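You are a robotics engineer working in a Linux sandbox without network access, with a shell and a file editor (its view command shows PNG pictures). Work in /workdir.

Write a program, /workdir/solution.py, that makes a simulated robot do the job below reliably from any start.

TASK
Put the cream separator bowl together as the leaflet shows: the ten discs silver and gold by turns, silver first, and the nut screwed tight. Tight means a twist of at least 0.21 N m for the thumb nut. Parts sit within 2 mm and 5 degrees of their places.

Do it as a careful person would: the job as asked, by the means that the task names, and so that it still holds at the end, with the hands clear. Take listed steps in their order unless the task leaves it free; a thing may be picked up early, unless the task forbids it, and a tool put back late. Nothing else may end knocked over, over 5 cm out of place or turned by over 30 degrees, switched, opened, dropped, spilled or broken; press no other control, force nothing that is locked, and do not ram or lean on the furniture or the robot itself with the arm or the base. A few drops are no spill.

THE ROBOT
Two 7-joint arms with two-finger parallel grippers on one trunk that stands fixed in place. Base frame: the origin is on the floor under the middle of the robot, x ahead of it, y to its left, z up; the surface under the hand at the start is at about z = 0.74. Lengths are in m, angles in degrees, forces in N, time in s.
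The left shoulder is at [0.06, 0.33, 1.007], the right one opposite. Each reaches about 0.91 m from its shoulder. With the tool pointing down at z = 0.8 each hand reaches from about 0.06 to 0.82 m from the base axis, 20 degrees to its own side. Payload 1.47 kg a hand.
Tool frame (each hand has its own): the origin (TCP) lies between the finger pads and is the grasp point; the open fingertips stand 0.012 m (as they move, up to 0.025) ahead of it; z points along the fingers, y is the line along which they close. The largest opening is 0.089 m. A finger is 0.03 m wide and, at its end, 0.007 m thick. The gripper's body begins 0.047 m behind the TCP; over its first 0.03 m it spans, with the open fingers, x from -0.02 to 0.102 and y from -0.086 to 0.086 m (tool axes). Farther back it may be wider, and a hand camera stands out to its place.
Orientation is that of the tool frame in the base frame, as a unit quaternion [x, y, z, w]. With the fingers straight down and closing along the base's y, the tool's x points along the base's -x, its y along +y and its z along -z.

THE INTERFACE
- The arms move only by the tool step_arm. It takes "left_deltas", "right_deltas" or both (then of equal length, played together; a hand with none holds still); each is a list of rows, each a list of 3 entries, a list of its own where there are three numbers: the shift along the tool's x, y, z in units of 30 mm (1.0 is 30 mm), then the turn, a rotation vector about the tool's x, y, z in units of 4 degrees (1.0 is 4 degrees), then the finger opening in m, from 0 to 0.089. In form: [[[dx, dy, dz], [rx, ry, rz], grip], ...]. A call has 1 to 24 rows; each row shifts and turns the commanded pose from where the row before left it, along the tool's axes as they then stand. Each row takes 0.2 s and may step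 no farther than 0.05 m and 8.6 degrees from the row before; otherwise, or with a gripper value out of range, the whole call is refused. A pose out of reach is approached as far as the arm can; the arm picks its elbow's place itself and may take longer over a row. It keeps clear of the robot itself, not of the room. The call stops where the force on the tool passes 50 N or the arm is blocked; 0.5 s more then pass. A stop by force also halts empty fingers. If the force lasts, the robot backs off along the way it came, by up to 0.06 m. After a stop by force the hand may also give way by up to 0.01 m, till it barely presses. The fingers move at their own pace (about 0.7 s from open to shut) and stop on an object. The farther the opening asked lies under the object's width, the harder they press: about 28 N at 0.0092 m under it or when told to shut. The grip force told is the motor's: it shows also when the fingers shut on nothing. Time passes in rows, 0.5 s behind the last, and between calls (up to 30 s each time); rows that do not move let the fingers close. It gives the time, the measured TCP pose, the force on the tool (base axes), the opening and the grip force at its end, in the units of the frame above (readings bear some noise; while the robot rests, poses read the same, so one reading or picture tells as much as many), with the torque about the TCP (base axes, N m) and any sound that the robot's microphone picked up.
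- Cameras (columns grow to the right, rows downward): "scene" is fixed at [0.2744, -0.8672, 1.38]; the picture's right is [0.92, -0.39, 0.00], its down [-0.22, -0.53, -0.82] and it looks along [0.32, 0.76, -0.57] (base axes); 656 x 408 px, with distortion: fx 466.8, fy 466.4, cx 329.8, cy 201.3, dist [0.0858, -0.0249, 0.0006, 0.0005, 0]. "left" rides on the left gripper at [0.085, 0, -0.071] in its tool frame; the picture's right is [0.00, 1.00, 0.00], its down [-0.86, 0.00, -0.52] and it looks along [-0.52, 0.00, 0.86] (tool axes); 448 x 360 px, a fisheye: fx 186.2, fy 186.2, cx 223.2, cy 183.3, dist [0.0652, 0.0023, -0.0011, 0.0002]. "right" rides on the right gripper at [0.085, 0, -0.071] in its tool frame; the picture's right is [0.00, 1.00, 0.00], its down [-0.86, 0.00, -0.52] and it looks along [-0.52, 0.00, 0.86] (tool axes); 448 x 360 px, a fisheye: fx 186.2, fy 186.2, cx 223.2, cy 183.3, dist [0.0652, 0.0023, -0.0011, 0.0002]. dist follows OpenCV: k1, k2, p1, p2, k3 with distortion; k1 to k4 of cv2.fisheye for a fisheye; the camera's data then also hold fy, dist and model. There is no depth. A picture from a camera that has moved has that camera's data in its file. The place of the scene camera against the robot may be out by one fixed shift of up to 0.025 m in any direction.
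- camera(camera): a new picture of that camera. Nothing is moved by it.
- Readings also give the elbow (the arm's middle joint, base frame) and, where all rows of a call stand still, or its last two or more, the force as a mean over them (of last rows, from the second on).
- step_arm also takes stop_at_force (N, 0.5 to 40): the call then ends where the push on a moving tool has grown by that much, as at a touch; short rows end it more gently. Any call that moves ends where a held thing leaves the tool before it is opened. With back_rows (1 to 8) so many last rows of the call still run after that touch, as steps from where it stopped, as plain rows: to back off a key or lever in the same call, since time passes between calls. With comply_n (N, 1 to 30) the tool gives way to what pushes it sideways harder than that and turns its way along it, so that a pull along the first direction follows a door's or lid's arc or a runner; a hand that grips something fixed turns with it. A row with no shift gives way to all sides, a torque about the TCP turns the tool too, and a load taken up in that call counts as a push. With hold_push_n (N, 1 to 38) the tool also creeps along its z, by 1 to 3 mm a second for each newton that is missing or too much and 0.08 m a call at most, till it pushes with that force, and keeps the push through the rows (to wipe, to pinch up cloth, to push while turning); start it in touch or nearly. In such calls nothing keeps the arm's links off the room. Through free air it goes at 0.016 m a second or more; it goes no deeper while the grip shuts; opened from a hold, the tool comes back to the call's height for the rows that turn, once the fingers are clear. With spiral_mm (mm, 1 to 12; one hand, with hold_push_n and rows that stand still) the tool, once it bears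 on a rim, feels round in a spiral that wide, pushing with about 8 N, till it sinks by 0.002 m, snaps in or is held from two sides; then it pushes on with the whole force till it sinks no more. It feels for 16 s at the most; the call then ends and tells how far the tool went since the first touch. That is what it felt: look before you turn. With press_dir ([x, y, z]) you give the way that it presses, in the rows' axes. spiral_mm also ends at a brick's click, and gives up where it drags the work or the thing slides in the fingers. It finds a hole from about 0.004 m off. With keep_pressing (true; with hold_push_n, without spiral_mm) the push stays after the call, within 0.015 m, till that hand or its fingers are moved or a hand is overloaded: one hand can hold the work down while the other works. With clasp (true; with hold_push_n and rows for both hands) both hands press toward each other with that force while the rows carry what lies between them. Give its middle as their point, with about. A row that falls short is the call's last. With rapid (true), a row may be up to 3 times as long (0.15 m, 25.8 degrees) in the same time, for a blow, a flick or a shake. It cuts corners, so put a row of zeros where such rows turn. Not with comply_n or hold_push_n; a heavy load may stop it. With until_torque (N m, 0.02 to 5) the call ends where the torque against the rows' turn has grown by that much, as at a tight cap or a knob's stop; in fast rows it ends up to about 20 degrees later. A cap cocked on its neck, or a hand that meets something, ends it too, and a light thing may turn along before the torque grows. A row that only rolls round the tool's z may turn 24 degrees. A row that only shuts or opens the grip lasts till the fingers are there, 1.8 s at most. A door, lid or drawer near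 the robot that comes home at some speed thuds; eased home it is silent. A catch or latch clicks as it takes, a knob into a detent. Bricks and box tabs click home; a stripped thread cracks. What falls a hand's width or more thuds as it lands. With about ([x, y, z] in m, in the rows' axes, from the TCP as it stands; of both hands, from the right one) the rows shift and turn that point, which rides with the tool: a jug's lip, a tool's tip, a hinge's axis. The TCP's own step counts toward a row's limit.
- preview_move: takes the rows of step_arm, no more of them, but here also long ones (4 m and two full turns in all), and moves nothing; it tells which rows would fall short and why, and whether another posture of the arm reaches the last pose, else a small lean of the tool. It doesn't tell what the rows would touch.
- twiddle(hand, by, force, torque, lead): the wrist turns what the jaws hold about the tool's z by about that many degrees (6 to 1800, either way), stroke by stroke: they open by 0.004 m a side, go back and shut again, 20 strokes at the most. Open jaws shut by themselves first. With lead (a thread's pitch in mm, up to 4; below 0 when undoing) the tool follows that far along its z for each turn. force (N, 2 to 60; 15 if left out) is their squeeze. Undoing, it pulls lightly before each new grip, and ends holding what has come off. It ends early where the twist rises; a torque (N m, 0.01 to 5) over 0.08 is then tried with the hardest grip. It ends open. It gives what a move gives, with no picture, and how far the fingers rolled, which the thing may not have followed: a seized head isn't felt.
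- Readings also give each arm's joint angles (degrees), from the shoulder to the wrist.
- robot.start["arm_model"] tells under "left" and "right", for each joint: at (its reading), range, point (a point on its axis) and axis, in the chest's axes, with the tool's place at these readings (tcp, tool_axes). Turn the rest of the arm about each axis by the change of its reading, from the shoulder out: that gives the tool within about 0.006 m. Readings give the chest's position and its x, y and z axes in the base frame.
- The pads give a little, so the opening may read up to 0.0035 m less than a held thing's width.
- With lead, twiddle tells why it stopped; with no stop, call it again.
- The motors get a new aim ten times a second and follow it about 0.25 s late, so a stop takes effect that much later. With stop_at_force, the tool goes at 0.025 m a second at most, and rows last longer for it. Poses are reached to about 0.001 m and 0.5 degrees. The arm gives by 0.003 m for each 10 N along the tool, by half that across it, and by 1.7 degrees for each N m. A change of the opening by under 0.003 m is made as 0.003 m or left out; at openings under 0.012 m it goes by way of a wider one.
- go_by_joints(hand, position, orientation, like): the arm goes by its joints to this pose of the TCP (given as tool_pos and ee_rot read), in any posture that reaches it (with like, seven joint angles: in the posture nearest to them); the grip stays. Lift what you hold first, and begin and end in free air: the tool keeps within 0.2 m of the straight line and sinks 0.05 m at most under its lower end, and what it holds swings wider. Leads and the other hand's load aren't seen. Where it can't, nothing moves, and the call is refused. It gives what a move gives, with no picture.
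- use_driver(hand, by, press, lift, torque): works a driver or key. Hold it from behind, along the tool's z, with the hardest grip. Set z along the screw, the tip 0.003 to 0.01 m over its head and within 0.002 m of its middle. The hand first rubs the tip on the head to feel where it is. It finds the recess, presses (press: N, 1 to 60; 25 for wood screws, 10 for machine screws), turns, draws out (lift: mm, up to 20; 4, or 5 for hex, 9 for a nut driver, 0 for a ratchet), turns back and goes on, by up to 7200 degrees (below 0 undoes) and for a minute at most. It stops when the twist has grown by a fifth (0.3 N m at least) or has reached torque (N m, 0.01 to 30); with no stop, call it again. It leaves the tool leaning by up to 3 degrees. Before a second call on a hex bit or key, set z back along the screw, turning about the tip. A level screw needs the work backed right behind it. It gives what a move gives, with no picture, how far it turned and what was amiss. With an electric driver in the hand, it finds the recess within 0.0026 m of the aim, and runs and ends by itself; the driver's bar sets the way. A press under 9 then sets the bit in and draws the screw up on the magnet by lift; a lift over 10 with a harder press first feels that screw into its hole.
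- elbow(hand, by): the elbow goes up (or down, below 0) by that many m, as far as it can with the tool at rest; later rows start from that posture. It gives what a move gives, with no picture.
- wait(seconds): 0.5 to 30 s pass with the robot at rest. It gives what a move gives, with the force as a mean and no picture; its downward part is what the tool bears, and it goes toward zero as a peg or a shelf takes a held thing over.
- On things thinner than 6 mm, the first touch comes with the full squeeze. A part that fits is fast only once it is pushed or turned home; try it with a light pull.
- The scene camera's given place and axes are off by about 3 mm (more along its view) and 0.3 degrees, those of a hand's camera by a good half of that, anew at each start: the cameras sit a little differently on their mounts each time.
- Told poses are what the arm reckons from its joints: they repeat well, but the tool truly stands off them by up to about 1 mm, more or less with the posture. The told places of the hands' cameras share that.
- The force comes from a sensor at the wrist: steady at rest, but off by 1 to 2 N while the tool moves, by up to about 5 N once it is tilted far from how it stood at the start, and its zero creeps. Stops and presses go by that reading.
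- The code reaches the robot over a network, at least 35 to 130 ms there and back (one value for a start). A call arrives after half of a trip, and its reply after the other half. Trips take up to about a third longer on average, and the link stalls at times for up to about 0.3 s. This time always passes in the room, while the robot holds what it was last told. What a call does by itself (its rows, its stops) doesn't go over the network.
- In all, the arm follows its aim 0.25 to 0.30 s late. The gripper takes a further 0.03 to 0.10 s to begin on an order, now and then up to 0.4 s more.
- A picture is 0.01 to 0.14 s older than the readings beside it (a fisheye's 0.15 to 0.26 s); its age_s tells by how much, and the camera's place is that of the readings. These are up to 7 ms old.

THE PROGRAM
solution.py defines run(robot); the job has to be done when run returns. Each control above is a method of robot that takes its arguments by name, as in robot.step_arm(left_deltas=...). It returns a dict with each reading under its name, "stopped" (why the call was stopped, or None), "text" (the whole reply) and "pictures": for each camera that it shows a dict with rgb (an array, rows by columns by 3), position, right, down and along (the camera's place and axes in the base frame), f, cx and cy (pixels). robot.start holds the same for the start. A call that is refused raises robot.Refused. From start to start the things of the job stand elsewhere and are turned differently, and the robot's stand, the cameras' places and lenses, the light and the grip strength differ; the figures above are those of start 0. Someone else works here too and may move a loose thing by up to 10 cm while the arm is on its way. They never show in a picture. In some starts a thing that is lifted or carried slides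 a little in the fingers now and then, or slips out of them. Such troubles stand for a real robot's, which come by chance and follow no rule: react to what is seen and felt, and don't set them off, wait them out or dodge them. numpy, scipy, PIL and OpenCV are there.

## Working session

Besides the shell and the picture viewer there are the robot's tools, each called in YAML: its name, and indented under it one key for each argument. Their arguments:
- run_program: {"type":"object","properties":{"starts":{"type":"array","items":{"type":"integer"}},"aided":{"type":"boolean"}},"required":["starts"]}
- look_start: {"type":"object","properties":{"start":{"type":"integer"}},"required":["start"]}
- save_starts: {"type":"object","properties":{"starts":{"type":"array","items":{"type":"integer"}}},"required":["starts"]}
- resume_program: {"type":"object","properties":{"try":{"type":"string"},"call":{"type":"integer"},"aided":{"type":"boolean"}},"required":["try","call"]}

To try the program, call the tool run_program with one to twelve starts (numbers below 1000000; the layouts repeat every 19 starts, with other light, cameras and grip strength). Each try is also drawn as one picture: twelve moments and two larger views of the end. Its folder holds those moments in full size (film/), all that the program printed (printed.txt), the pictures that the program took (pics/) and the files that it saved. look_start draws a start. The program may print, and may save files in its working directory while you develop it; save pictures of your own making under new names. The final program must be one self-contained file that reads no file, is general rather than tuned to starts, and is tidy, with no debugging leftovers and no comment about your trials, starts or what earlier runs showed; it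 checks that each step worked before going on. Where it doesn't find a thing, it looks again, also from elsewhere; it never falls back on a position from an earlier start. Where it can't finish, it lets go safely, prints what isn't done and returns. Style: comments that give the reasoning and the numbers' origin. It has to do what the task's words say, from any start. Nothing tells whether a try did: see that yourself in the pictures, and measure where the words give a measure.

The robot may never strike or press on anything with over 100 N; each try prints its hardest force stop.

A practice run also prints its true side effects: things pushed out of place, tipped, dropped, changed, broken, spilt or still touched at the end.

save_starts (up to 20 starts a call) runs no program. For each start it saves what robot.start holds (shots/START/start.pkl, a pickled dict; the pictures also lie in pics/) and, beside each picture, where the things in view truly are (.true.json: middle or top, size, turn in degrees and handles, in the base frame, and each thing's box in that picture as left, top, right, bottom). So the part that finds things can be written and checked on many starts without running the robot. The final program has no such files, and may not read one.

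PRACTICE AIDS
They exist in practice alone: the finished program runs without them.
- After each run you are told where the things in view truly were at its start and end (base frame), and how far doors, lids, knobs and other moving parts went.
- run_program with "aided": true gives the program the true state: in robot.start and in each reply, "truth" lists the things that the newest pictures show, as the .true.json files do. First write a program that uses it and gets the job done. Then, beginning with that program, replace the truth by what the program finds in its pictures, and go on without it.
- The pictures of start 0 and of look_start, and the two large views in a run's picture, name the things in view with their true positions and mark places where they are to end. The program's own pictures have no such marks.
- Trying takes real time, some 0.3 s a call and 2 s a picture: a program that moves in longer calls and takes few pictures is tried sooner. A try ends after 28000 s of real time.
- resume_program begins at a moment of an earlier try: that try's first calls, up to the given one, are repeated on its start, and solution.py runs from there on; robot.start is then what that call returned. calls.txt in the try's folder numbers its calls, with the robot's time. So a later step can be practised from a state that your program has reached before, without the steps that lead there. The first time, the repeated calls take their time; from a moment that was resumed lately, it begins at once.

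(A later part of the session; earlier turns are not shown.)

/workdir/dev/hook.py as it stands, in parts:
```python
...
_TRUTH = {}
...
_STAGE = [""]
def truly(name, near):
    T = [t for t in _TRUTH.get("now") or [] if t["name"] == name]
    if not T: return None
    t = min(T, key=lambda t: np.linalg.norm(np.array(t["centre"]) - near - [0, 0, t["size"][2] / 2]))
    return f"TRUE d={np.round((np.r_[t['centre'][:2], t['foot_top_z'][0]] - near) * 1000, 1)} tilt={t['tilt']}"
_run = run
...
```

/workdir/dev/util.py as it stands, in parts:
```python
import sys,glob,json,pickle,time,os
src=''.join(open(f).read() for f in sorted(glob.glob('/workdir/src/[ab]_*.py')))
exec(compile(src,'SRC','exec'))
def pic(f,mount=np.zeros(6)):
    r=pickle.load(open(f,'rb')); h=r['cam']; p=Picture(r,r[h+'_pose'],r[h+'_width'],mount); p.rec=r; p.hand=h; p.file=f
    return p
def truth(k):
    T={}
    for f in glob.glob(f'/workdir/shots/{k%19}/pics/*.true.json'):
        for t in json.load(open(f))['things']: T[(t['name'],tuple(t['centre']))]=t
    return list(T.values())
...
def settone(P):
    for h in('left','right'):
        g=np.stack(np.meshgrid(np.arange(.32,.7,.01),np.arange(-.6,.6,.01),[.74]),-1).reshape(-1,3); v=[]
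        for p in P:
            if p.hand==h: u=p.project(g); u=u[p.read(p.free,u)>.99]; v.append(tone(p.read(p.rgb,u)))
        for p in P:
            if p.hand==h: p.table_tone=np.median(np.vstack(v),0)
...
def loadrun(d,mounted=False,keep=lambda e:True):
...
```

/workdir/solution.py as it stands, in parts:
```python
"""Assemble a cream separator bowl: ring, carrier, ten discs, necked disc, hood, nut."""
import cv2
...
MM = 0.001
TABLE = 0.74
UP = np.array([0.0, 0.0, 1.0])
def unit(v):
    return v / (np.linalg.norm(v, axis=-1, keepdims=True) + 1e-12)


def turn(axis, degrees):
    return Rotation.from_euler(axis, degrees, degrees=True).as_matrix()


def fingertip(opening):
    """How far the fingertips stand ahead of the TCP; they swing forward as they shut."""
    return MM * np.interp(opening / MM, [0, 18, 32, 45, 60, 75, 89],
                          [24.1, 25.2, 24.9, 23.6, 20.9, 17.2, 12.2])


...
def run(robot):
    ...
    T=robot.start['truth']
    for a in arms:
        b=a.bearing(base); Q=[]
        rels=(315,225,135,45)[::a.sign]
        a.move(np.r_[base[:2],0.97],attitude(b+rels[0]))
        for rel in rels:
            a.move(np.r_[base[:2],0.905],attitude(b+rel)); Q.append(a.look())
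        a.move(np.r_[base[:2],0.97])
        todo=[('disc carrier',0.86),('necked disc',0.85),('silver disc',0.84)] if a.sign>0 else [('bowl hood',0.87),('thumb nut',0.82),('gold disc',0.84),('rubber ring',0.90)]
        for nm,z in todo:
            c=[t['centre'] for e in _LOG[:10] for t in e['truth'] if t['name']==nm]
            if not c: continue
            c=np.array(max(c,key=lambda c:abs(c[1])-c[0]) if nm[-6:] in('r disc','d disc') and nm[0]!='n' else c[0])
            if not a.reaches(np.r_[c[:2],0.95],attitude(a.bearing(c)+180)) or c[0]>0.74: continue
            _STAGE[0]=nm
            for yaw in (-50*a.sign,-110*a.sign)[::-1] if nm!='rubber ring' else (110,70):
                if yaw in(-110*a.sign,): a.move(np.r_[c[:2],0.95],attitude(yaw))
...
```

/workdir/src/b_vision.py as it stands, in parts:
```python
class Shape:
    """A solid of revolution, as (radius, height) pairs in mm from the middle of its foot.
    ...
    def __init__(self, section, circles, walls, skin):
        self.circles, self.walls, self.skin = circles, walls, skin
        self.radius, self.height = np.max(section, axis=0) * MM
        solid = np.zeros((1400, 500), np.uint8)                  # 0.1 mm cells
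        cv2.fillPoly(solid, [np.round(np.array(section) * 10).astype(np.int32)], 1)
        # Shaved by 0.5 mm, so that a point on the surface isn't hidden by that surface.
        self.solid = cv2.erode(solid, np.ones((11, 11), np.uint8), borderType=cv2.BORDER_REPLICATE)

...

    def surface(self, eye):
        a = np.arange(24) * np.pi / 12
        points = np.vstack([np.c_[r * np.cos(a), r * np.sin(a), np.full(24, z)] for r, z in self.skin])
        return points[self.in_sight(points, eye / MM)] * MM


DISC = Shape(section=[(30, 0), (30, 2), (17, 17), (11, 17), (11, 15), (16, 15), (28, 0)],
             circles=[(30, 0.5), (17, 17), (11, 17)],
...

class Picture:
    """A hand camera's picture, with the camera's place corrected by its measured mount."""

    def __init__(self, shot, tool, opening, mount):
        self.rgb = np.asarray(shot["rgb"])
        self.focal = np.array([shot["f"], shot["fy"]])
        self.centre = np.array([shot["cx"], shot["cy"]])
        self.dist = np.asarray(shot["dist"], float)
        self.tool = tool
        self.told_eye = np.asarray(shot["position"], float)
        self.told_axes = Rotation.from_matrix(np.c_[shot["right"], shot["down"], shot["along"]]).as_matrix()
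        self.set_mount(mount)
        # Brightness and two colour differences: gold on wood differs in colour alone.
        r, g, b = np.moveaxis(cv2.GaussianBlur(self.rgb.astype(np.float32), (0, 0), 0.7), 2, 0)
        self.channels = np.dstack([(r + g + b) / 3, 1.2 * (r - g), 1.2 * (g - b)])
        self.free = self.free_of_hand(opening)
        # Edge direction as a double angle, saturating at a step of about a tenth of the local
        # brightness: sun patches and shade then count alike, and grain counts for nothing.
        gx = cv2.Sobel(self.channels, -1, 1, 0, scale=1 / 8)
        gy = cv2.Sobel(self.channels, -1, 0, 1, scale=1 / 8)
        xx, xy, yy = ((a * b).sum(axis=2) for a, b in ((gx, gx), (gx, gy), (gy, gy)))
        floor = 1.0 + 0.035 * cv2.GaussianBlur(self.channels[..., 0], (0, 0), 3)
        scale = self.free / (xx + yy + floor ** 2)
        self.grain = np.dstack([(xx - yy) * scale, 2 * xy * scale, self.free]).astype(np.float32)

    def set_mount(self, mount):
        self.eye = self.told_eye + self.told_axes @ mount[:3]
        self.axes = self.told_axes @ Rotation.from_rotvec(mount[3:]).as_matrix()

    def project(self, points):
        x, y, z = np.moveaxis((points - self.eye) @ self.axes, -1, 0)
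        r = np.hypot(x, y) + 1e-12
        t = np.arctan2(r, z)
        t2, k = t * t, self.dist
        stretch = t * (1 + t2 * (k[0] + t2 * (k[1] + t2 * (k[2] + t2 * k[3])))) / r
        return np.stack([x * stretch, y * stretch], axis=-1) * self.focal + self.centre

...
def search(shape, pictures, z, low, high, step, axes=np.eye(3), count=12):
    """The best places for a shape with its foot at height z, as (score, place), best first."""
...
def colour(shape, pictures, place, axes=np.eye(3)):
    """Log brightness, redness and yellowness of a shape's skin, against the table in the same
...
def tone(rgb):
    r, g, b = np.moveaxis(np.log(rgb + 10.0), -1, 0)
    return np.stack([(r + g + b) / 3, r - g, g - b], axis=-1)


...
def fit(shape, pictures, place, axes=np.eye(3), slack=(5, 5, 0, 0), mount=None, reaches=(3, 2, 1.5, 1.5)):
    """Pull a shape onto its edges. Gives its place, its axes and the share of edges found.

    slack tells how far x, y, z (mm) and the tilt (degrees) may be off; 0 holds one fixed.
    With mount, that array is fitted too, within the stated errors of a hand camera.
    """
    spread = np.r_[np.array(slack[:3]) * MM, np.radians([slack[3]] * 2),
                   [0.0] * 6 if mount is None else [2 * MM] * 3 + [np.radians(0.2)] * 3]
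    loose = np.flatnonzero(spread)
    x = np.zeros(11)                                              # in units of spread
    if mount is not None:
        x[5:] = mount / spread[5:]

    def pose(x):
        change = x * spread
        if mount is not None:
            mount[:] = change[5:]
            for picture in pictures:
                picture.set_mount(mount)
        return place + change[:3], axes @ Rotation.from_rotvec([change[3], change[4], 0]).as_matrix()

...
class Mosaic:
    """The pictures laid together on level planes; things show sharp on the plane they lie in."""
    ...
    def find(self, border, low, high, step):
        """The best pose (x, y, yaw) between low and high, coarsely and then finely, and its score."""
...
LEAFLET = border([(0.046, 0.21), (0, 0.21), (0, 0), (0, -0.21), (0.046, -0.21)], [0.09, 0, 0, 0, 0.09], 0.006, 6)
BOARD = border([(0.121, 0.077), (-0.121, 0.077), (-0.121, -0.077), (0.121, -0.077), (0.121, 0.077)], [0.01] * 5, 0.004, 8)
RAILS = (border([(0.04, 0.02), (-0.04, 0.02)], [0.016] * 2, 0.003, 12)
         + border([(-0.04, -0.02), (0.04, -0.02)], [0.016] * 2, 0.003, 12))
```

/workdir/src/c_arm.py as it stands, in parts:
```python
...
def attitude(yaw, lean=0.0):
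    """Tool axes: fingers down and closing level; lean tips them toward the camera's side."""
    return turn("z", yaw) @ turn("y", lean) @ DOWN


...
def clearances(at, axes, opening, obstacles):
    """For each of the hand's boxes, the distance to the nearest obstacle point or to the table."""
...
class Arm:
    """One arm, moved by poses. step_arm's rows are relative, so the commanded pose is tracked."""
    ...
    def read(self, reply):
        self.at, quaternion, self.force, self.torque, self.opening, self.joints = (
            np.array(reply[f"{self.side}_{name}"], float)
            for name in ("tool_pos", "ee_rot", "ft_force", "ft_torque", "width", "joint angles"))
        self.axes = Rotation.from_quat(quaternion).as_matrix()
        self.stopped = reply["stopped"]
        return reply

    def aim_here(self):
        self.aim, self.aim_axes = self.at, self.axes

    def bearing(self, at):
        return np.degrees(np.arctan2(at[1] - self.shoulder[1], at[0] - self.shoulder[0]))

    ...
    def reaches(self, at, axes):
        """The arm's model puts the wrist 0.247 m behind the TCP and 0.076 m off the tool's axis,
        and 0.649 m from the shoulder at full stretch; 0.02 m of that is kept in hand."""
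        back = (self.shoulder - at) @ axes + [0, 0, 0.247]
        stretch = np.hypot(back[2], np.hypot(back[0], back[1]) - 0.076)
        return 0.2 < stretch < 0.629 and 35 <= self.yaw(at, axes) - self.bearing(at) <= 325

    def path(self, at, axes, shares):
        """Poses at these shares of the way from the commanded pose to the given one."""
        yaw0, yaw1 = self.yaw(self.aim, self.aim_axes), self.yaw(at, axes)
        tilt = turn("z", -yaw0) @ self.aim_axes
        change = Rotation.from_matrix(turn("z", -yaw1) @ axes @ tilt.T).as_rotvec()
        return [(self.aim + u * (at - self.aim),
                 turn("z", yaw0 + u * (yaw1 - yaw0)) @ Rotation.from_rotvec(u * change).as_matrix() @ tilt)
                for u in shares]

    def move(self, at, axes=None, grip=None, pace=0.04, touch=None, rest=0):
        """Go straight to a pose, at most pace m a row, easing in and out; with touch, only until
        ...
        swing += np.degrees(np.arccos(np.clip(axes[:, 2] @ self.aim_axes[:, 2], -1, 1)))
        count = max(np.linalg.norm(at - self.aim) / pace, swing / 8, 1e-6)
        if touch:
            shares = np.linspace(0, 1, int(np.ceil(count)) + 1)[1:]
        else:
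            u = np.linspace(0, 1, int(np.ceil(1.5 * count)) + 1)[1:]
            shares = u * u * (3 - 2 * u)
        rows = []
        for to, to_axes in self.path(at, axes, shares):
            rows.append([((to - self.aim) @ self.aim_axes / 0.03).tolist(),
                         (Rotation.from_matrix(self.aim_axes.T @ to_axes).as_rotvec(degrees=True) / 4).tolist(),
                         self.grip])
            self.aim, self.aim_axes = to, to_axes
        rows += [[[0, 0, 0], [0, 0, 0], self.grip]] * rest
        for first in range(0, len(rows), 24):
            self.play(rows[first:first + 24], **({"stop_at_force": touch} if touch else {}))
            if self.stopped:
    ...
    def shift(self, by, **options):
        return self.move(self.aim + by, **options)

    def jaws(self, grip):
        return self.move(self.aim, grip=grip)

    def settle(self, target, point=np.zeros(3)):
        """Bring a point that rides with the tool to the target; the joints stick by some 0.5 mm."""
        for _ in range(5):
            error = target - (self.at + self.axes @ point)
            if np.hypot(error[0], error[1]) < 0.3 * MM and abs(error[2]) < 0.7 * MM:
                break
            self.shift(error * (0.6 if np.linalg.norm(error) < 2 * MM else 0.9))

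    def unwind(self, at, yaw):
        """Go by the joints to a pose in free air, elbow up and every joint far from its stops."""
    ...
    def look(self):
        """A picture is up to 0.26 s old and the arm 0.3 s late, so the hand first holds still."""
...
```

View /workdir/v/a.png

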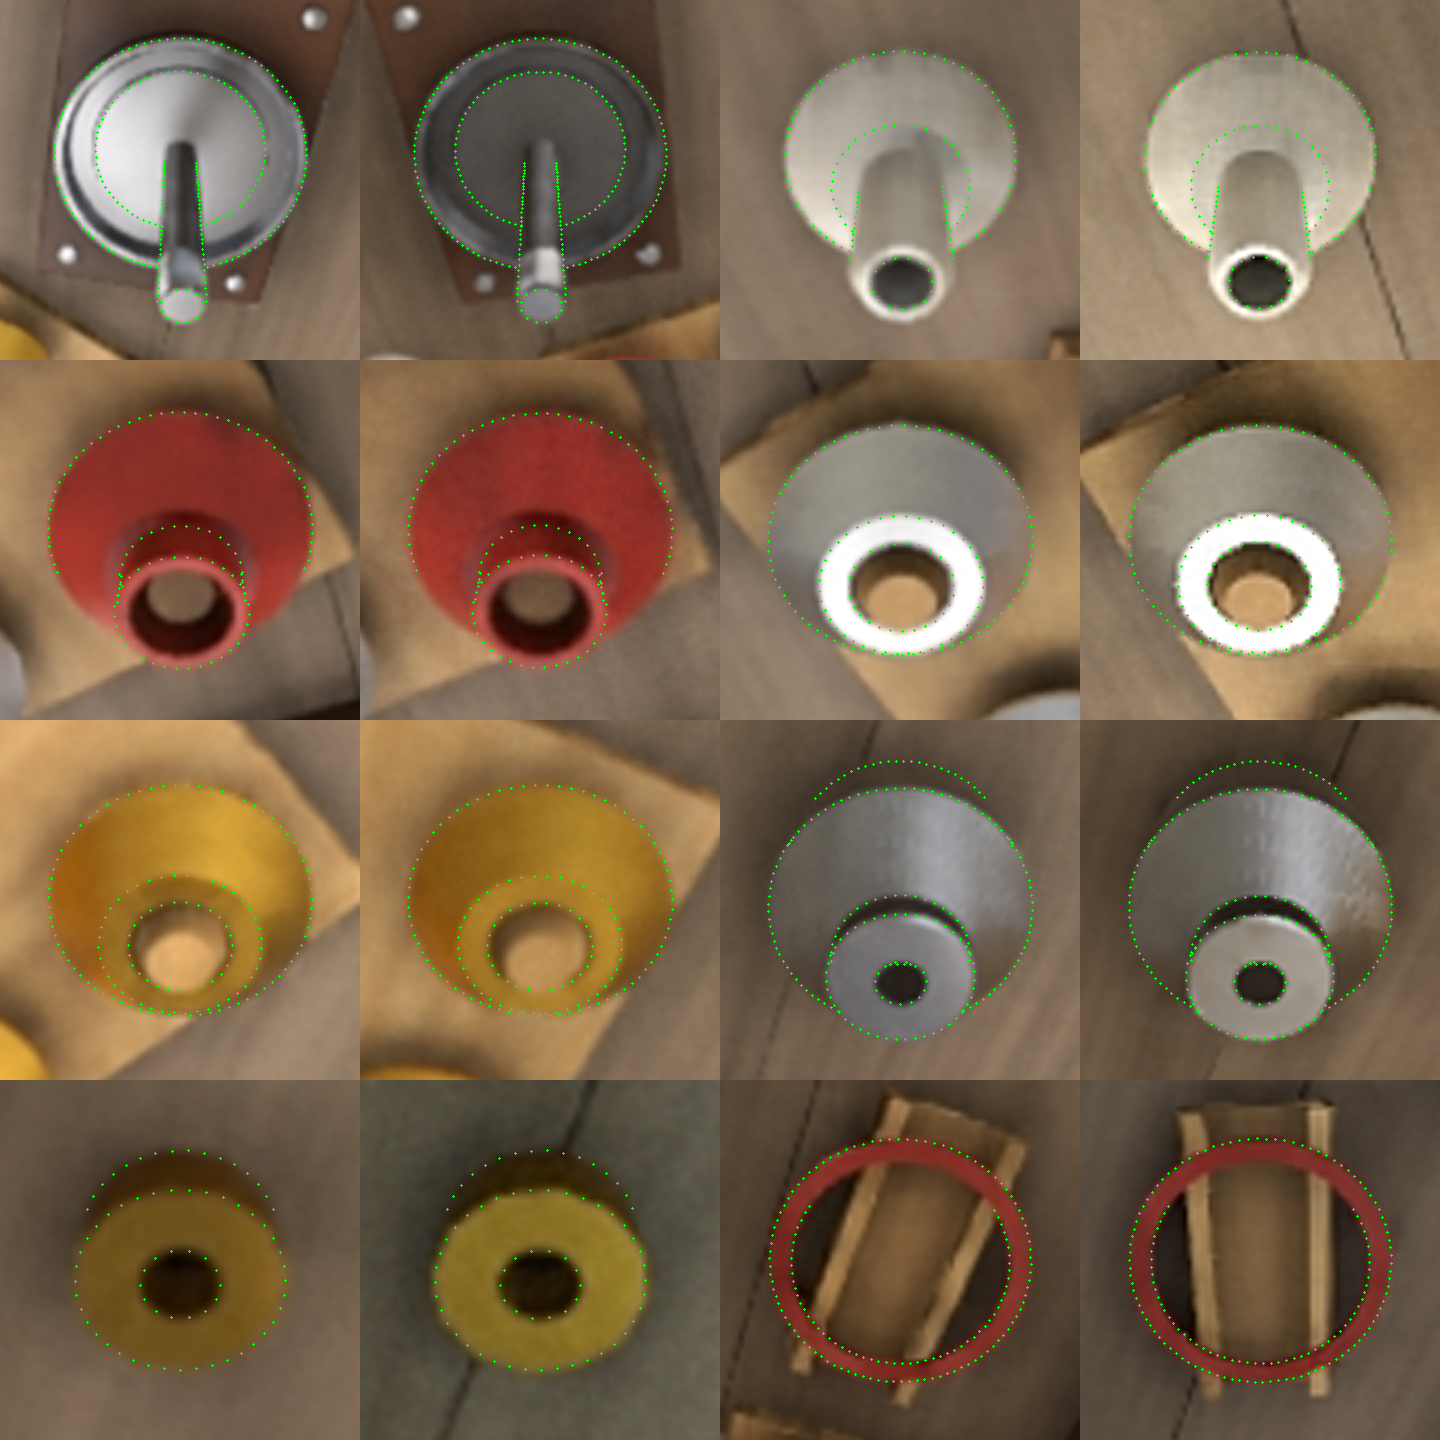

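```bash
cd /workdir; python - <<'E'
s=open('src/b_vision.py').read()
a=s.index('DISC = Shape('); b=s.index('class Picture')
s=s[:a]+'''# The sizes are the parts' own, measured from close pictures taken all round them.
DISC = Shape(section=[(30, 0), (30, 2), (17, 17), (11, 17), (11, 15), (16, 15), (28, 0)],
             circles=[(29.9, 1.2), (17, 17), (10.9, 17)],
             walls=[((30, 2), (17, 17))],
             skin=[(26.5, 6), (21.5, 12), (14, 17)])
NECKED = Shape(section=[(32, 0), (32, 2), (18, 17), (13.4, 17), (13.4, 33), (11, 33), (11, 15), (17, 15), (30, 0)],
               circles=[(31.9, 0.7), (13.4, 17), (13.6, 33), (10.8, 33)],
               walls=[((32, 2), (18, 17)), ((13.3, 17), (13.3, 33))],
               skin=[(28, 6.5), (22, 13), (13.4, 26)])
CARRIER = Shape(section=[(30, 0), (30, 2), (17, 17), (10.3, 17), (10.3, 53), (8.5, 59), (6.1, 59), (6.1, 0)],
                circles=[(30, 1.4), (16.8, 16.8), (6.1, 58.8)],
                walls=[((30, 2), (17, 17)), ((10.3, 17), (10.3, 53))],
                skin=[(26, 7), (21, 13), (10.3, 35)])
HOOD = Shape(section=[(39, 0), (39, 35), (18, 59), (18, 71), (6, 71), (6, 68), (15, 68), (15, 58), (37, 34), (37, 0)],
             circles=[(39, 0), (39.2, 34.7), (18.2, 58.5), (18.5, 69.2), (6.3, 70.6)],
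             walls=[((39, 0), (39, 35)), ((39, 35), (18, 59)), ((18.2, 59), (18.2, 70))],
             skin=[(34, 41), (25, 51), (12, 71)])
NUT = Shape(section=[(15.6, 0), (15.6, 14), (6, 14), (6, 0)],
            circles=[(15.6, 0), (15.6, 13.7), (5.9, 13.8)],
            walls=[((15.6, 0), (15.6, 14))],
            skin=[(13, 14), (9.5, 14)])
RING = Shape(section=[(39, 0), (39, 3), (33, 3), (33, 0)],
             circles=[(39.3, 1.6), (32.8, 1.4)],
             walls=[],
             skin=[(36, 3)])
BASE = Shape(section=[(44, 22.5), (44, 46), (41, 46), (41, 36), (31, 36), (31, 38), (5.5, 38), (5.5, 126.2),
                      (0, 126.2), (0, 22.5)],
             circles=[(44.2, 46.2), (30.8, 37.3), (4.9, 126.2)],
             walls=[((5.5, 45), (5.6, 125))],
             skin=[(25, 38), (15, 38)])


'''+s[b:]
s=s.replace("self.circles, self.walls, self.skin = circles, walls, skin","self.section, self.circles, self.walls, self.skin = section, circles, walls, skin")
s=s.replace('''    def surface(self, eye):''','''    def hull(self):
        """Points all over the shape, about 8 mm apart, to keep the hand away from."""
        corners = np.array(self.section, float)
        rims = [a + u * (b - a) for a, b in zip(corners, corners[1:])
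                for u in np.arange(0, 1, 8 / np.linalg.norm(b - a))]
        return MM * np.array([(r * np.cos(a), r * np.sin(a), z) for r, z in rims
                              for a in np.arange(0, 2 * np.pi, 8 / max(r, 5))])

    def surface(self, eye):''')
s=s.replace("[np.radians(0.2)] * 3","[np.radians(0.15)] * 3")
open('src/b_vision.py','w').write(s)
E
cat > src/d_table.py <<'E'
class Kind:
    """A kind of part. Heights are in mm above its foot; rests and seat in mm above the table.

    hue: "grey", "gold" or "red". rests: the heights at which its foot may be found.
    hold: the height at which the pads take it, width: what they span there, below: how far the
    fingertips reach under that. hole: the height at which the spindle's tip has to find its way in.
    """

    def __init__(self, name, shape, hue, rests, hold, width, below, hole, seat):
        self.name, self.shape, self.hue = name, shape, hue
        self.rests = [TABLE + z * MM for z in rests]
        self.hold, self.width, self.below, self.hole = hold * MM, width * MM, below * MM, hole * MM
        self.seat = TABLE + seat * MM
        self.hull = shape.hull()


RUBBER_RING = Kind("rubber ring", RING, "red", (16, 0), hold=1.5, width=6, below=4.5, hole=0, seat=36)
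DISC_CARRIER = Kind("disc carrier", CARRIER, "grey", (0,), hold=44, width=20.6, below=9, hole=0, seat=38)
SILVER_DISC = Kind("silver disc", DISC, "grey", (23, 0), hold=1, width=60, below=7, hole=15, seat=41)
GOLD_DISC = Kind("gold disc", DISC, "gold", (23, 0), hold=1, width=60, below=7, hole=15, seat=41)
NECKED_DISC = Kind("necked disc", NECKED, "red", (21, 0), hold=27, width=26.8, below=7, hole=15, seat=69)
BOWL_HOOD = Kind("bowl hood", HOOD, "grey", (0,), hold=66, width=36.6, below=5, hole=68, seat=39)
THUMB_NUT = Kind("thumb nut", NUT, "gold", (0,), hold=9, width=31.2, below=5.5, hole=0, seat=110)
LEAFLET_ORDER = [RUBBER_RING, DISC_CARRIER] + [SILVER_DISC, GOLD_DISC] * 5 + [NECKED_DISC, BOWL_HOOD, THUMB_NUT]
DISC_PITCH = 3 * MM
SPINDLE_TIP = TABLE + BASE.height


def hue(shape, pictures, place, axes=np.eye(3)):
    """Against the table, gold reads about 0.65 yellower, red 0.45 to 0.75 redder, steel 0.1 less of both."""
    _, red, yellow = colour(shape, pictures, place, axes)
    return "red" if red > 0.25 and red > yellow else "gold" if yellow > 0.25 else "grey"


class Thing:
    """A part, where it was last seen."""

    def __init__(self, kind, place, axes, likeness):
        self.kind, self.place, self.axes, self.likeness = kind, place, axes, likeness

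    def point(self, height):
        return self.place + self.axes[:, 2] * height

    def hull(self):
        return self.place + self.kind.hull @ self.axes.T


def slab(pose, xs, ys, z):
    """A grid of points in the frame (x, y, yaw) on the table; z may depend on x."""
    x, y = (grid.ravel() for grid in np.meshgrid(xs, ys))
    return np.c_[x, y, z(x) if callable(z) else np.full(x.size, z)] @ turn("z", pose[2]).T + [pose[0], pose[1], TABLE]


class Table:
    """What is known of the table: the base, the loose parts and what else is in the way."""

    def __init__(self):
        self.base = self.leaflet = None
        self.things, self.built = [], []
        self.fittings = np.zeros((0, 3))

    def obstacles(self, but=None):
        return np.vstack([self.fittings] + [thing.hull() for thing in self.things + self.built if thing is not but])

    def find_landmarks(self, pictures):
        score, place = search(BASE, pictures, TABLE, (0.3, -0.35), (0.8, 0.35), 0.004)[0]
        leaflet, sureness = Mosaic(pictures).find(LEAFLET, (0.5, -0.45, -40), (1.0, 0.45, 40), (0.008, 0.008, 2))
        dbg("landmarks", score, place, leaflet, sureness)
        if score > 0.27 and sureness > 0.7:                       # true ones give 0.45 and 1, clutter half that
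            self.base, self.leaflet = place, leaflet
        return self.base is not None

    def take_stock(self, pictures, wanted):
        """Find the wanted parts, and the boards, the ring's rest and the leaflet around them."""
        mosaic = Mosaic(pictures)
        leaflet, sureness = mosaic.find(LEAFLET, self.leaflet - [0.12, 0.12, 20], self.leaflet + [0.12, 0.12, 20],
                                        (0.008, 0.008, 2))
        if sureness > 0.7:
            self.leaflet = leaflet
        sightings = []
        for shape in dict.fromkeys(kind.shape for kind in wanted):
            kinds = {kind.hue: kind for kind in wanted if kind.shape is shape}
            for z in next(iter(kinds.values())).rests:
                for score, place in search(shape, pictures, z, (0.2, -0.68), (0.95, 0.62), 0.005, count=20):
                    if score > 0.3 and np.linalg.norm(place[:2] - self.base[:2]) > 0.03:
                        near = sorted(pictures, key=lambda picture: np.linalg.norm(picture.eye - place))[:4]
                        place, axes, likeness = fit(shape, near, place, slack=(5, 5, 4, 0))
                        kind = kinds.get(hue(shape, near, place))
                        if kind and likeness > 0.42:
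                            sightings.append(Thing(kind, place, axes, likeness))
        # One part can pass for another of its colour, though less well: the best match explains a spot.
        self.things = []
        for thing in sorted(sightings, key=lambda thing: -thing.likeness):
            alike = sum(other.kind is thing.kind for other in self.things)
            if alike < wanted.count(thing.kind) and all(
                    np.linalg.norm(other.place[:2] - thing.place[:2]) > 0.03 for other in self.things):
                self.things.append(thing)
                dbg("  stock", thing.kind.name, thing.place, thing.likeness)
        self.fittings = np.vstack(list(self.find_fittings(mosaic)))

    def find_fittings(self, mosaic):
        yield self.base + BASE.hull()
        yield slab((*self.base[:2], 0), np.linspace(-0.048, 0.048, 11), np.linspace(-0.068, 0.068, 15), 0.0225)
        # The sheet rises 0.265 m over 0.136 m, and its prop comes down again 0.193 m behind its foot.
        yield slab(self.leaflet, np.arange(0, 0.194, 0.005), np.linspace(-0.21, 0.21, 36),
                   lambda x: np.interp(x, [0, 0.136, 0.193], [0, 0.265, 0]))
        for left in (True, False):
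            pegged = [thing.place[:2] for thing in self.things if thing.place[2] > TABLE + 0.018
                      and thing.kind is not RUBBER_RING and (thing.kind is not GOLD_DISC) == left]
            if pegged:
                middle = np.mean(pegged, axis=0)
                spare = 0.04 if len(pegged) > 3 else 0.1
                board, _ = mosaic.find(BOARD, (*(middle - spare), 0), (*(middle + spare), 180), (0.006, 0.006, 3))
                dbg("  board", board, _)
                yield slab(board, np.linspace(-0.121, 0.121, 25), np.linspace(-0.077, 0.077, 16), 0.012)
                for z in (0.02, 0.033, 0.046):
                    yield slab(board, [-0.092, -0.08, -0.006, 0.006, 0.08, 0.092], [-0.048, -0.036, 0.036, 0.048], z)


E
cat > src/e_job.py <<'E'
class GiveUp(Exception):
    """The job can't go on; the message says why."""


class Held:
    """A part in the fingers, with its foot and axes in the tool frame."""

    def __init__(self, thing, arm):
        self.kind = thing.kind
        self.place, self.axes = (thing.place - arm.at) @ arm.axes, arm.axes.T @ thing.axes

    def point(self, height):
        return self.place + self.axes[:, 2] * height

    def thing(self, at, axes):
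        return Thing(self.kind, at + axes @ self.place, axes @ self.axes, 1.0)

    def upright(self, axes):
        """The tool axes nearest to these with which the part stands upright."""
        return Rotation.align_vectors([UP], [axes @ self.axes[:, 2]])[0].as_matrix() @ axes


def crowding(room):
    """A cost that grows as any of the hand's boxes comes within 25 mm of something."""
    return np.sum((1 - room / 0.025).clip(0) ** 2) + 100 * np.sum((1 - room / 0.003).clip(0))


class Job:
    HOVER = 0.075            # over a grasp: the fingertips are clear, and the part is in mid-picture
    SQUEEZE = 0.010          # so far under a part's width the jaws press with their full 28 N
    TOUCH = 4                # N; the wrist's reading wanders by 2 N while it moves

    def __init__(self, robot):
        self.robot = robot
        self.arms = [Arm(robot, "left"), Arm(robot, "right")]
        self.table = Table()
        self.spindle = {}                                         # as each arm's own joints reckon it
        self.held = None
        self.todo = list(LEAFLET_ORDER)

    # Getting about

    def usual_yaw(self, arm):
        """The camera on the outer side, away from the spindle and the other arm."""
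        return -85 * arm.sign

    def room_along(self, poses, opening, obstacles):
        room = 1.0
        for at, axes in poses:
            room = min(room, clearances(at, axes, opening, obstacles).min())
            if self.held:
                load, shape = self.held.thing(at, axes), self.held.kind.shape
                off = (obstacles - load.point(shape.height / 2)) @ load.axes
                out = np.c_[np.hypot(off[:, 0], off[:, 1]) - shape.radius, np.abs(off[:, 2]) - shape.height / 2]
                room = min(room, np.linalg.norm(out.clip(0), axis=1).min())
        return room

    def travel(self, arm, at, axes, grip=None):
        """Up, across and down again, by the lowest way that keeps 12 mm from everything."""
        obstacles, ways = self.table.obstacles(), []
        lowest = max(arm.aim[2], at[2])
        nearer = np.array([0.45, (arm.aim[1] + at[1]) / 2])
        for z in np.arange(lowest, max(lowest, 1.02) + 0.001, 0.02):
            for corners in ([], [(nearer, arm.aim_axes), (nearer, axes)]):
                way = [(np.r_[xy, z], to) for xy, to in [(arm.aim[:2], arm.aim_axes)] + corners + [(at[:2], axes)]]
                poses = [pose for start, end in zip(way, way[1:]) for pose in arm.path(start, end, np.linspace(0, 1, 25))]
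                room = self.room_along(poses, max(arm.grip, grip or 0), obstacles)
                ways.append((min(room, 0.012), -len(corners) * 0.03 - z, way))
            if ways[-2][0] == 0.012:
                break
        room, _, way = max(ways, key=lambda way: way[:2])
        if room < 0.012: dbg("   tight way", room)
        for to, to_axes in way + [(at, axes)]:
            if np.linalg.norm(to - arm.aim) > 0.001 or not np.allclose(to_axes, arm.aim_axes, atol=0.01):
                if not arm.move(to, to_axes, grip=grip, pace=0.03 if self.held else 0.045):
                    return False
        return True

    def park(self, arm):
        home = np.array([0.44, 0.38 * arm.sign, 0.96])
        self.travel(arm, home, attitude(self.usual_yaw(arm)), grip=0.089)
        # The arm picks its own elbow, and over many moves the upper arm can wind toward its stops.
        if abs(arm.joints[2]) > 55:
            dbg("   unwind", arm.joints)
            arm.move(home + 0.07 * UP)
            arm.unwind(home + 0.07 * UP, self.usual_yaw(arm))

    # Looking

    def survey(self, shift=0.0):
        """Pictures of the whole table from above the leaflet's top, five by each hand."""
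        pictures = []
        for arm in self.arms:
            arm.move(np.r_[arm.aim[:2], 1.03], grip=0.089)
            own = []
            for x, y in ((0.42, 0.4), (0.64, 0.4), (0.62, 0.2), (0.48, 0.0), (0.42, 0.2)):
                arm.move([x - shift, (y + shift) * arm.sign, 1.03], attitude(-75 * arm.sign), pace=0.045)
                own.append(arm.look())
            arm.move([0.42, 0.4 * arm.sign, 1.03], pace=0.045)
            # Most of what lies in the table's plane is bare table.
            plane = slab((0, 0, 0), np.arange(0.32, 0.7, 0.01), np.arange(-0.6, 0.6, 0.01), 0.0)
            arm.table_tone[:] = np.median(np.vstack([
                tone(picture.read(picture.rgb, picture.project(plane)))[picture.read(picture.free, picture.project(plane)) > 0.99]
                for picture in own]), axis=0)
            pictures += own
        return pictures

    def gauge(self, arm):
        """Turn the hand round the spindle: what circles in the pictures is the spindle's offset,
        what stays is the camera's own error."""
        place = self.table.base
        for _ in range(2):
            yaws = arm.bearing(place) + np.array([315, 225, 135, 45])[::arm.sign]
            arm.move(np.r_[place[:2], 1.0], attitude(yaws[0]))
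            pictures = []
            for yaw in yaws[1:].tolist() + yaws[:1].tolist():
                arm.move(np.r_[place[:2], SPINDLE_TIP + 0.04], attitude(yaw))
                pictures.append(arm.look())
            arm.move(np.r_[place[:2], 1.0])
            place, _, likeness = fit(BASE, pictures, place, mount=arm.mount, reaches=(6, 5, 4, 3, 2, 1.5, 1.5))
            dbg("gauge", arm.side, place, likeness, arm.mount[:3] * 1000, np.degrees(arm.mount[3:]))
            if likeness > 0.45:
                self.spindle[arm] = place
                arm.move([0.42, 0.4 * arm.sign, 1.0], attitude(self.usual_yaw(arm)), pace=0.045)
                return
        raise GiveUp("the spindle can't be made out")

    def prepare(self):
        for arm in self.arms:
            arm.unwind([0.42, 0.4 * arm.sign, 1.03], -75 * arm.sign)
        pictures = self.survey()
        if not self.table.find_landmarks(pictures):
            pictures += self.survey(shift=0.07)
            if not self.table.find_landmarks(pictures):
                raise GiveUp("the base or the leaflet isn't found")
        for arm in self.arms:
            self.gauge(arm)
        for picture in pictures:
            picture.remount()
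        self.table.base = np.mean(list(self.spindle.values()), axis=0)
        self.table.take_stock(pictures, self.todo)

    def look_round(self, shift=0.0):
        for arm in self.arms:
            self.park(arm)
        self.table.take_stock(self.survey(shift), self.todo)

    def spot(self, thing, pictures, slack):
        """Measure a part afresh near where it was; None if it isn't there."""
        shape = thing.kind.shape
        _, place = search(shape, pictures, thing.place[2], thing.place - 0.016, thing.place + 0.016, 0.002, thing.axes)[0]
        place, axes, likeness = fit(shape, pictures, place, thing.axes, slack)
        seen = hue(shape, pictures, place, axes)
        dbg("  spot", thing.kind.name, place, "moved", np.round((place - thing.place) * 1000, 1), likeness, seen, colour(shape, pictures, place, axes).round(2), truly(thing.kind.name, place))
        if likeness > 0.42 and seen == thing.kind.hue:
            return Thing(thing.kind, place, axes, likeness)
        return None

    # Picking up

    def grasp_pose(self, thing, axes):
        kind = thing.kind
        below = min(kind.below, thing.point(kind.hold)[2] - TABLE - 0.5 * MM)
        return thing.point(kind.hold) - axes[:, 2] * (fingertip(kind.width) - below)

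    def plan_grasp(self, thing, shunned=()):
        """The arm and the tool axes that leave most room, leaning only as far as reach demands."""
        obstacles, plans = self.table.obstacles(but=thing), []
        for arm in self.arms:
            far_side = (thing.place[1] - self.table.base[1]) * arm.sign < 0
            for lean in (0, 8, 16, 24, 32):
                for yaw in range(0, 360, 15):
                    axes = attitude(yaw, lean)
                    at = self.grasp_pose(thing, axes)
                    if arm.reaches(at, axes) and arm.reaches(np.r_[at[:2], 0.96], axes):
                        cost = 0.5 * far_side + 0.04 * lean + 0.002 * abs((yaw - self.usual_yaw(arm) + 180) % 360 - 180)
                        cost += sum(3 for other in shunned if abs(other[:, 1] @ axes[:, 1]) > 0.9)
                        plans.append((cost, arm, at, axes))
        best = None
        for cost, arm, at, axes in sorted(plans, key=lambda plan: plan[0]):
            if best is None or cost < best[0]:
                cost += crowding(np.min([clearances(at + z * UP, axes, thing.kind.width + 0.016, obstacles)
                                         for z in (0, 0.03, 0.06)], axis=0))
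                if best is None or cost < best[0]:
                    best = cost, arm, axes
        return best

    def pick(self, thing, shunned):
        """Take a part; gives the arm that holds it, or None if the table needs another look."""
        kind = thing.kind
        plan = self.plan_grasp(thing, shunned)
        if plan is None:
            raise GiveUp(f"the {kind.name} is out of reach")
        cost, arm, axes = plan
        at, wide = self.grasp_pose(thing, axes), kind.width + 0.016
        dbg("pick", kind.name, arm.side, "yaw", round(arm.yaw(at, axes)), "lean", round(np.degrees(np.arccos(-axes[2, 2]))), "cost", round(cost, 2))
        for other in self.arms:
            if other is not arm:
                self.park(other)
        if not self.travel(arm, at + self.HOVER * UP, axes, grip=max(wide, 0.06)):
            return None
        pictures = [arm.look()]
        seen = self.spot(thing, pictures, (5, 5, 0.5, 0))
        if seen is None or np.linalg.norm(seen.place - thing.place) > 0.008:
            return None
        at = self.grasp_pose(seen, axes)
        arm.move(at + 0.035 * UP, grip=wide)
        if not arm.move(at, pace=0.005, touch=self.TOUCH):
            shunned.append(axes)
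            arm.shift(self.HOVER * UP)
            return None
        # Look once more with the part between the fingers: it may have been moved meanwhile.
        arm.settle(at)
        close = self.spot(seen, [arm.look()], (3, 3, 0.3, 0))
        if close is None or np.linalg.norm(close.place - seen.place) > 0.005:
            arm.shift(self.HOVER * UP)
            return None
        arm.settle(self.grasp_pose(close, axes))
        arm.jaws(kind.width - self.SQUEEZE)
        dbg("  grip", arm.opening, arm.force)
        if abs(arm.opening - kind.width) > 0.004:
            arm.jaws(wide)
            arm.shift(self.HOVER * UP)
            return None
        self.table.things.remove(thing)
        self.held = Held(close, arm)
        self.held.place[1] = 0                                    # the jaws have centred it
        return arm

    def holds(self, arm):
        """Shutting on nothing, the jaws reach the opening they were told."""
        return arm.opening > self.held.kind.width - 0.004

    def check_held(self, arm):
        """See how the part lies in the fingers now."""
        was = self.held.thing(arm.at, arm.axes)
        picture = arm.look()
        was = self.held.thing(arm.at, arm.axes)
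        place, axes, likeness = fit(was.kind.shape, [picture], was.place, was.axes, (3, 3, 2, 3), reaches=(5, 3, 2, 1.5, 1.5))
        dbg("  held", np.round((place - was.place) @ arm.axes * 1000, 1), "tilt", np.round(np.degrees(axes[:, 2] - was.axes[:, 2]) @ arm.axes, 1), likeness, arm.opening, truly(was.kind.name, place))
        return Thing(was.kind, place, axes, likeness)

    # Putting in place

    def plan_release(self, arm, foot):
        """Tool axes that hold the part upright on the spindle with most room; only the yaw is free."""
        obstacles, plans = self.table.obstacles(), []
        level, now = self.held.upright(arm.aim_axes), arm.yaw(arm.aim, arm.aim_axes)
        for change in range(-180, 180, 10):
            axes = turn("z", change) @ level
            at = np.r_[self.spindle[arm][:2], foot] - axes @ self.held.place
            if arm.reaches(at, axes) and arm.reaches(at + 0.1 * UP, axes):
                room = np.min([clearances(at + z * UP, axes, arm.opening + 0.016, obstacles) for z in (0, 0.04, 0.08)], axis=0)
                plans.append((crowding(room) + 0.003 * abs(arm.yaw(at, axes) - now), change, axes))
        if not plans:
            raise GiveUp("the spindle is out of reach")
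        return min(plans, key=lambda plan: plan[:2])[2]

    def over_spindle(self, arm, axes, foot):
        return np.r_[self.spindle[arm][:2], foot] - axes @ self.held.place

    def thread(self, arm, seat):
        """Carry the held part to the spindle and lower it. Tells whether it got down."""
        kind, spindle = self.held.kind, self.spindle[arm]
        axes = self.plan_release(arm, seat)
        release = seat
        if kind.shape is DISC:
            # The palm would meet the spindle's tip, and the pads the disc below, before a disc is
            # home; by then its hole is on the carrier's tube, which guides it the last few mm.
            palm = (self.held.place[2] + 0.047 - 0.0055 * abs(axes[2, 0])) / -axes[2, 2] - 0.011 * abs(axes[2, 0])
            release = max(SPINDLE_TIP + 0.003 - palm, seat + kind.below - kind.hold)
        arm.shift(0.03 * UP, pace=0.01)
        if not self.holds(arm):
            return False
        self.check_held(arm)
        if not self.travel(arm, self.over_spindle(arm, axes, SPINDLE_TIP + 0.014), axes) or not self.holds(arm):
            return False
        self.check_held(arm)
        entry = SPINDLE_TIP + 0.003 - kind.hole
        arm.move(self.over_spindle(arm, axes, entry), pace=0.005, touch=self.TOUCH)
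        arm.settle(np.r_[spindle[:2], entry + kind.hole], self.held.point(kind.hole))
        foot = lambda: self.held.thing(arm.at, arm.axes).place[2]
        if kind.shape is DISC:
            free = arm.shift((release - foot()) * UP, pace=0.005, touch=self.TOUCH)
        else:
            if kind is THUMB_NUT: release = SPINDLE_TIP - 0.005
            free = arm.shift((release + 0.003 - foot()) * UP, pace=0.005, touch=self.TOUCH)
            if free:
                arm.shift(-0.007 * UP, pace=0.001, touch=self.TOUCH)
        dbg("  down", free, "foot-release", round((foot() - release) * 1000, 1), arm.force, arm.opening)
        return free and self.holds(arm)

    def let_go(self, arm, seat):
        kind = self.held.kind
        arm.jaws(kind.width + 0.014)
        self.held = None
        expected = np.r_[self.spindle[arm][:2], seat]
        picture = arm.look()
        place, axes, likeness = fit(kind.shape, [picture], expected, slack=(0.5, 0.5, 3, 2))
        dbg("  seated", kind.name, np.round((place - expected) * 1000, 1), np.round(np.degrees(axes[:2, 2]), 1), likeness, colour(kind.shape, [picture], place).round(2), truly(kind.name, expected))
        self.table.built.append(Thing(kind, expected, np.eye(3), likeness))
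        if kind is not THUMB_NUT:
            arm.move(np.r_[arm.aim[:2], max(arm.aim[2], SPINDLE_TIP + 0.042)], pace=0.02)

    # The ring

    def pinch_pose(self, centre, axes, side):
        """The ring goes oval in a grip across it, so its wall is pinched, with one corner of the
        leaning fingers: their whole width would straighten it and wouldn't fit in the bowl."""
        corner = np.array([-0.015, 0, fingertip(0.006)])
        ahead = unit(axes[:, 0] * [1, 1, 0])
        return centre + side * 0.036 * axes[:, 1] - 0.0018 * ahead - RUBBER_RING.below * UP - axes @ corner

    def fit_ring(self, ring):
        centre = ring.point(RUBBER_RING.hold)
        arm = self.arms[0] if centre[1] > self.table.base[1] + 0.03 else self.arms[1]
        obstacles = self.table.obstacles(but=ring)
        axes = attitude(self.usual_yaw(arm))
        self.travel(arm, np.r_[centre[:2], 0.9] + 0.03 * axes[:, 0] * -1, axes, grip=0.089)
        picture = arm.look()
        seen = self.spot(ring, [picture], (5, 5, 0.5, 0))
        if seen is None:
            return False
        centre = seen.point(RUBBER_RING.hold)
        rest, sureness = Mosaic([picture]).find(RAILS, (*(centre[:2] - 0.008), 0), (*(centre[:2] + 0.008), 180), (0.002, 0.002, 3))
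        dbg("  rest", rest, sureness, (rest[:2] - centre[:2]) @ turn("z", rest[2])[:2, :2] * 1000)
        plans = []
        for hand in self.arms:
            for yaw in rest[2] + np.array([0, 180]):
                for lean in (35, 40, 45):
                    for side in (-1, 1):
                        axes = attitude(yaw, lean)
                        at = self.pinch_pose(centre, axes, side)
                        if hand.reaches(at, axes) and hand.reaches(at + 0.14 * UP, axes):
                            room = np.min([clearances(at + z * UP, axes, 0.016, obstacles) for z in (0, 0.04, 0.08, 0.12)], axis=0)
                            plans.append((crowding(room) + 0.02 * abs(lean - 40) + 0.3 * (hand is not arm), hand, axes, side, lean, room.min()))
        cost, hand, axes, side, lean, room = min(plans, key=lambda plan: plan[0])
        dbg("  ring plan", cost, hand.side, side, lean, room, round(hand.yaw(centre, axes)))
        if hand is not arm:
            self.park(arm)
        arm = hand
        at = self.pinch_pose(centre, axes, side)
        if not self.travel(arm, at + 0.04 * UP, axes, grip=0.016):
            return False
        seen = self.spot(seen, [arm.look()], (3, 3, 0.5, 0))
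        if seen is None:
            return False
        at = self.pinch_pose(seen.point(RUBBER_RING.hold), axes, side)
        arm.move(at + 0.012 * UP)
        arm.settle(at + 0.012 * UP)
        if not arm.move(at, pace=0.003, touch=self.TOUCH):
            return False
        arm.settle(at)
        arm.jaws(0)
        dbg("  grip", arm.opening, arm.force)
        self.table.things.remove(ring)
        self.held = Held(seen, arm)
        arm.shift(0.03 * UP, pace=0.01)
        self.check_held(arm)
        drop = TABLE + 0.046 + RUBBER_RING.below - RUBBER_RING.hold
        axes = self.plan_release(arm, drop)
        if not self.travel(arm, self.over_spindle(arm, axes, SPINDLE_TIP + 0.016), axes) or not self.holds(arm):
            return False
        self.check_held(arm)
        arm.move(self.over_spindle(arm, axes, drop + 0.012), pace=0.005, touch=self.TOUCH)
        arm.settle(np.r_[self.spindle[arm][:2], drop + 0.012], self.held.place)
        self.check_held(arm)
        arm.shift(-0.016 * UP, pace=0.002, touch=3)
        dbg("  down", self.held.thing(arm.at, arm.axes).place[2] - drop, arm.force)
        arm.shift(1.5 * MM * UP)
        self.let_go(arm, RUBBER_RING.seat)
        return True

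    # The nut

    def screw(self, arm):
        spindle = self.spindle[arm]
        axes = attitude(arm.bearing(spindle) + 180)
        nut = Thing(THUMB_NUT, np.r_[spindle[:2], SPINDLE_TIP - 0.005], np.eye(3), 1.0)
        arm.shift(0.04 * UP)
        arm.move(self.grasp_pose(nut, axes) + 0.04 * UP, axes)
        nut = self.spot(nut, [arm.look()], (1, 1, 3, 2)) or nut
        at = self.grasp_pose(Thing(THUMB_NUT, np.r_[spindle[:2], nut.place[2]], np.eye(3), 1.0), axes)
        arm.move(at, pace=0.005, touch=self.TOUCH)
        arm.settle(at)
        for _ in range(4):
            reply = arm.read(self.robot.twiddle(hand=arm.side, by=1440, force=20, torque=0.32, lead=2))
            arm.aim_here()
            arm.grip = float(arm.opening)
            if reply["stopped"]:
                break
        picture = arm.look()
        expected = np.r_[spindle[:2], THUMB_NUT.seat]
        place, axes, likeness = fit(NUT, [picture], expected, slack=(0.5, 0.5, 3, 2))
        dbg("  nut", np.round((place - expected) * 1000, 1), likeness, truly("thumb nut", expected))
        arm.shift(0.05 * UP)

    # The whole job

    def seat(self, kind):
        return kind.seat + DISC_PITCH * sum(thing.kind.shape is DISC for thing in self.table.built) * (kind.shape is DISC)

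    def put_on(self, kind):
        shunned = []
        for attempt in range(4):
            things = [thing for thing in self.table.things if thing.kind is kind]
            if things:
                thing = min(things, key=lambda thing: np.linalg.norm(thing.place - self.table.base))
                if kind is RUBBER_RING:
                    if self.fit_ring(thing):
                        return
                else:
                    arm = self.pick(thing, shunned)
                    if arm and self.thread(arm, self.seat(kind)):
                        self.let_go(arm, self.seat(kind) if kind is not THUMB_NUT else SPINDLE_TIP - 0.005)
                        if kind is THUMB_NUT:
                            self.screw(arm)
                        return
            if self.held:
                arm = min(self.arms, key=lambda arm: arm.grip)
                if self.holds(arm):
                    raise GiveUp("stuck")
                dbg("LOST", kind.name)
                self.held = None
                arm.shift(0.02 * UP)
            self.look_round(0.03 * attempt)
            for t in _TRUTH["now"]: dbg("    T", t["name"], t["centre"], t["tilt"], t["foot_top_z"]) if t["name"] == kind.name else 0
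        raise GiveUp(f"the {kind.name} couldn't be put on")

    def work(self):
        self.prepare()
        while self.todo:
            _STAGE[0] = self.todo[0].name
            self.put_on(self.todo[0])
            self.todo.pop(0)
        for arm in self.arms:
            self.park(arm)


def run(robot):
    job = Job(robot)
    try:
        job.work()
    except (GiveUp, robot.Refused) as reason:
        print(f"Not done: {reason}. Still to go on: {', '.join(kind.name for kind in job.todo)}.")
E
python - <<'E'
s=open('/workdir/src/c_arm.py').read()
s=s.replace('''    def path(self, at, axes, shares):
        """Poses at these shares of the way from the commanded pose to the given one."""
        yaw0, yaw1 = self.yaw(self.aim, self.aim_axes), self.yaw(at, axes)
        tilt = turn("z", -yaw0) @ self.aim_axes
        change = Rotation.from_matrix(turn("z", -yaw1) @ axes @ tilt.T).as_rotvec()
        return [(self.aim + u * (at - self.aim),
''','''    def path(self, start, end, shares):
        """Poses at these shares of the way from one pose to another."""
        yaw0, yaw1 = self.yaw(*start), self.yaw(*end)
        tilt = turn("z", -yaw0) @ start[1]
        change = Rotation.from_matrix(turn("z", -yaw1) @ end[1] @ tilt.T).as_rotvec()
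        return [(start[0] + u * (end[0] - start[0]),
''').replace("self.path(at, axes, shares)","self.path((self.aim, self.aim_axes), (at, axes), shares)")
open('/workdir/src/c_arm.py','w').write(s)
s=open('/workdir/src/b_vision.py').read()
s=s.replace('''        self.set_mount(mount)
        # Bright''','''        self.mount = mount
        self.remount()
        # Bright''')
s=s.replace('''    def set_mount(self, mount):
        self.eye = self.told_eye + self.told_axes @ mount[:3]
        self.axes = self.told_axes @ Rotation.from_rotvec(mount[3:]).as_matrix()
''','''    def remount(self):
        self.eye = self.told_eye + self.told_axes @ self.mount[:3]
        self.axes = self.told_axes @ Rotation.from_rotvec(self.mount[3:]).as_matrix()
''').replace("picture.set_mount(mount)","picture.remount()")
open('/workdir/src/b_vision.py','w').write(s)
s=open('/workdir/dev/util.py').read()
s=s.replace("'/workdir/src/[ab]_*.py'","'/workdir/src/[a-e]_*.py'").replace("exec(compile(src,'SRC','exec'))","exec(compile(src,'SRC','exec'))\ndef dbg(*a): print(*[np.round(x,4) if isinstance(x,(np.ndarray,float)) else x for x in a])\ndef truly(*a): return ''\ndef _sm(s,m): s.mount=m; s.remount()\nPicture.set_mount=_sm")
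open('/workdir/dev/util.py','w').write(s)
E
cat > mk.sh <<'E'
#!/bin/sh
cd /workdir; cat src/[a-e]_*.py $1 dev/hook.py > solution.py; python -m pyflakes solution.py 2>/dev/null; python -c "import ast;ast.parse(open('solution.py').read())"
E
chmod +x mk.sh; ./mk.sh
cat > dev/t3.py <<'E'
exec(open('dev/util.py').read())
dbg=lambda *a:None
for d in sys.argv[1:]:
    s=int(d.split('start')[1]); T=truth(s)
    P=loadrun(d)[:10] if os.path.exists(d+'/log.pkl') else [pic(f) for f in sorted(glob.glob(d+'/snap_00*_s.pkl'))]
    settone(P); t0=time.process_time(); W=Table(); ok=W.find_landmarks(P); W.take_stock(P,LEAFLET_ORDER); out={}
    for th in W.things:
        t=min([t for t in T if t['name']==th.kind.name] or [dict(centre=[0,0],foot_top_z=[0])],key=lambda t:np.hypot(*(t['centre'][:2]-th.place[:2]))); e=np.linalg.norm(np.r_[t['centre'][:2],t['foot_top_z'][0]]-th.place)
        out.setdefault(th.kind.name[:4],[]).append(f'{th.likeness:.2f}/{e*1000:.0f}')
    print(s,len(W.things),' '.join(k+' '+','.join(v if len(v)==1 else [v[-1]]) for k,v in sorted(out.items())),round(time.process_time()-t0))
E
(python dev/t3.py runs/011_start2[3-6] > /tmp/o1 & python dev/t3.py runs/015_start3[0-3] > /tmp/o2; wait; cat /tmp/o1 /tmp/o2)
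```

```text
23 15 bowl 0.48/2 disc 0.71/2 gold 0.66/5 neck 0.73/2 rubb 0.75/3 silv 0.70/1 thum 0.74/5 38
24 15 bowl 0.64/2 disc 0.67/2 gold 0.71/3 neck 0.73/3 rubb 0.77/3 silv 0.68/2 thum 0.85/3 36
25 15 bowl 0.61/6 disc 0.70/3 gold 0.66/5 neck 0.74/2 rubb 0.78/3 silv 0.72/2 thum 0.82/4 33
26 15 bowl 0.60/3 disc 0.70/2 gold 0.66/3 neck 0.63/2 rubb 0.64/2 silv 0.47/397 thum 0.81/2 32
30 15 bowl 0.53/2 disc 0.62/3 gold 0.56/4 neck 0.74/3 rubb 0.76/3 silv 0.72/3 thum 0.81/3 37
31 15 bowl 0.64/1 disc 0.62/3 gold 0.81/2 neck 0.68/5 rubb 0.82/4 silv 0.67/4 thum 0.87/2 34
32 15 bowl 0.66/3 disc 0.69/4 gold 0.78/3 neck 0.64/5 rubb 0.82/4 silv 0.50/5 thum 0.86/4 30
33 15 bowl 0.69/2 disc 0.60/4 gold 0.75/3 neck 0.69/4 rubb 0.81/2 silv 0.73/5 thum 0.88/3 33
```

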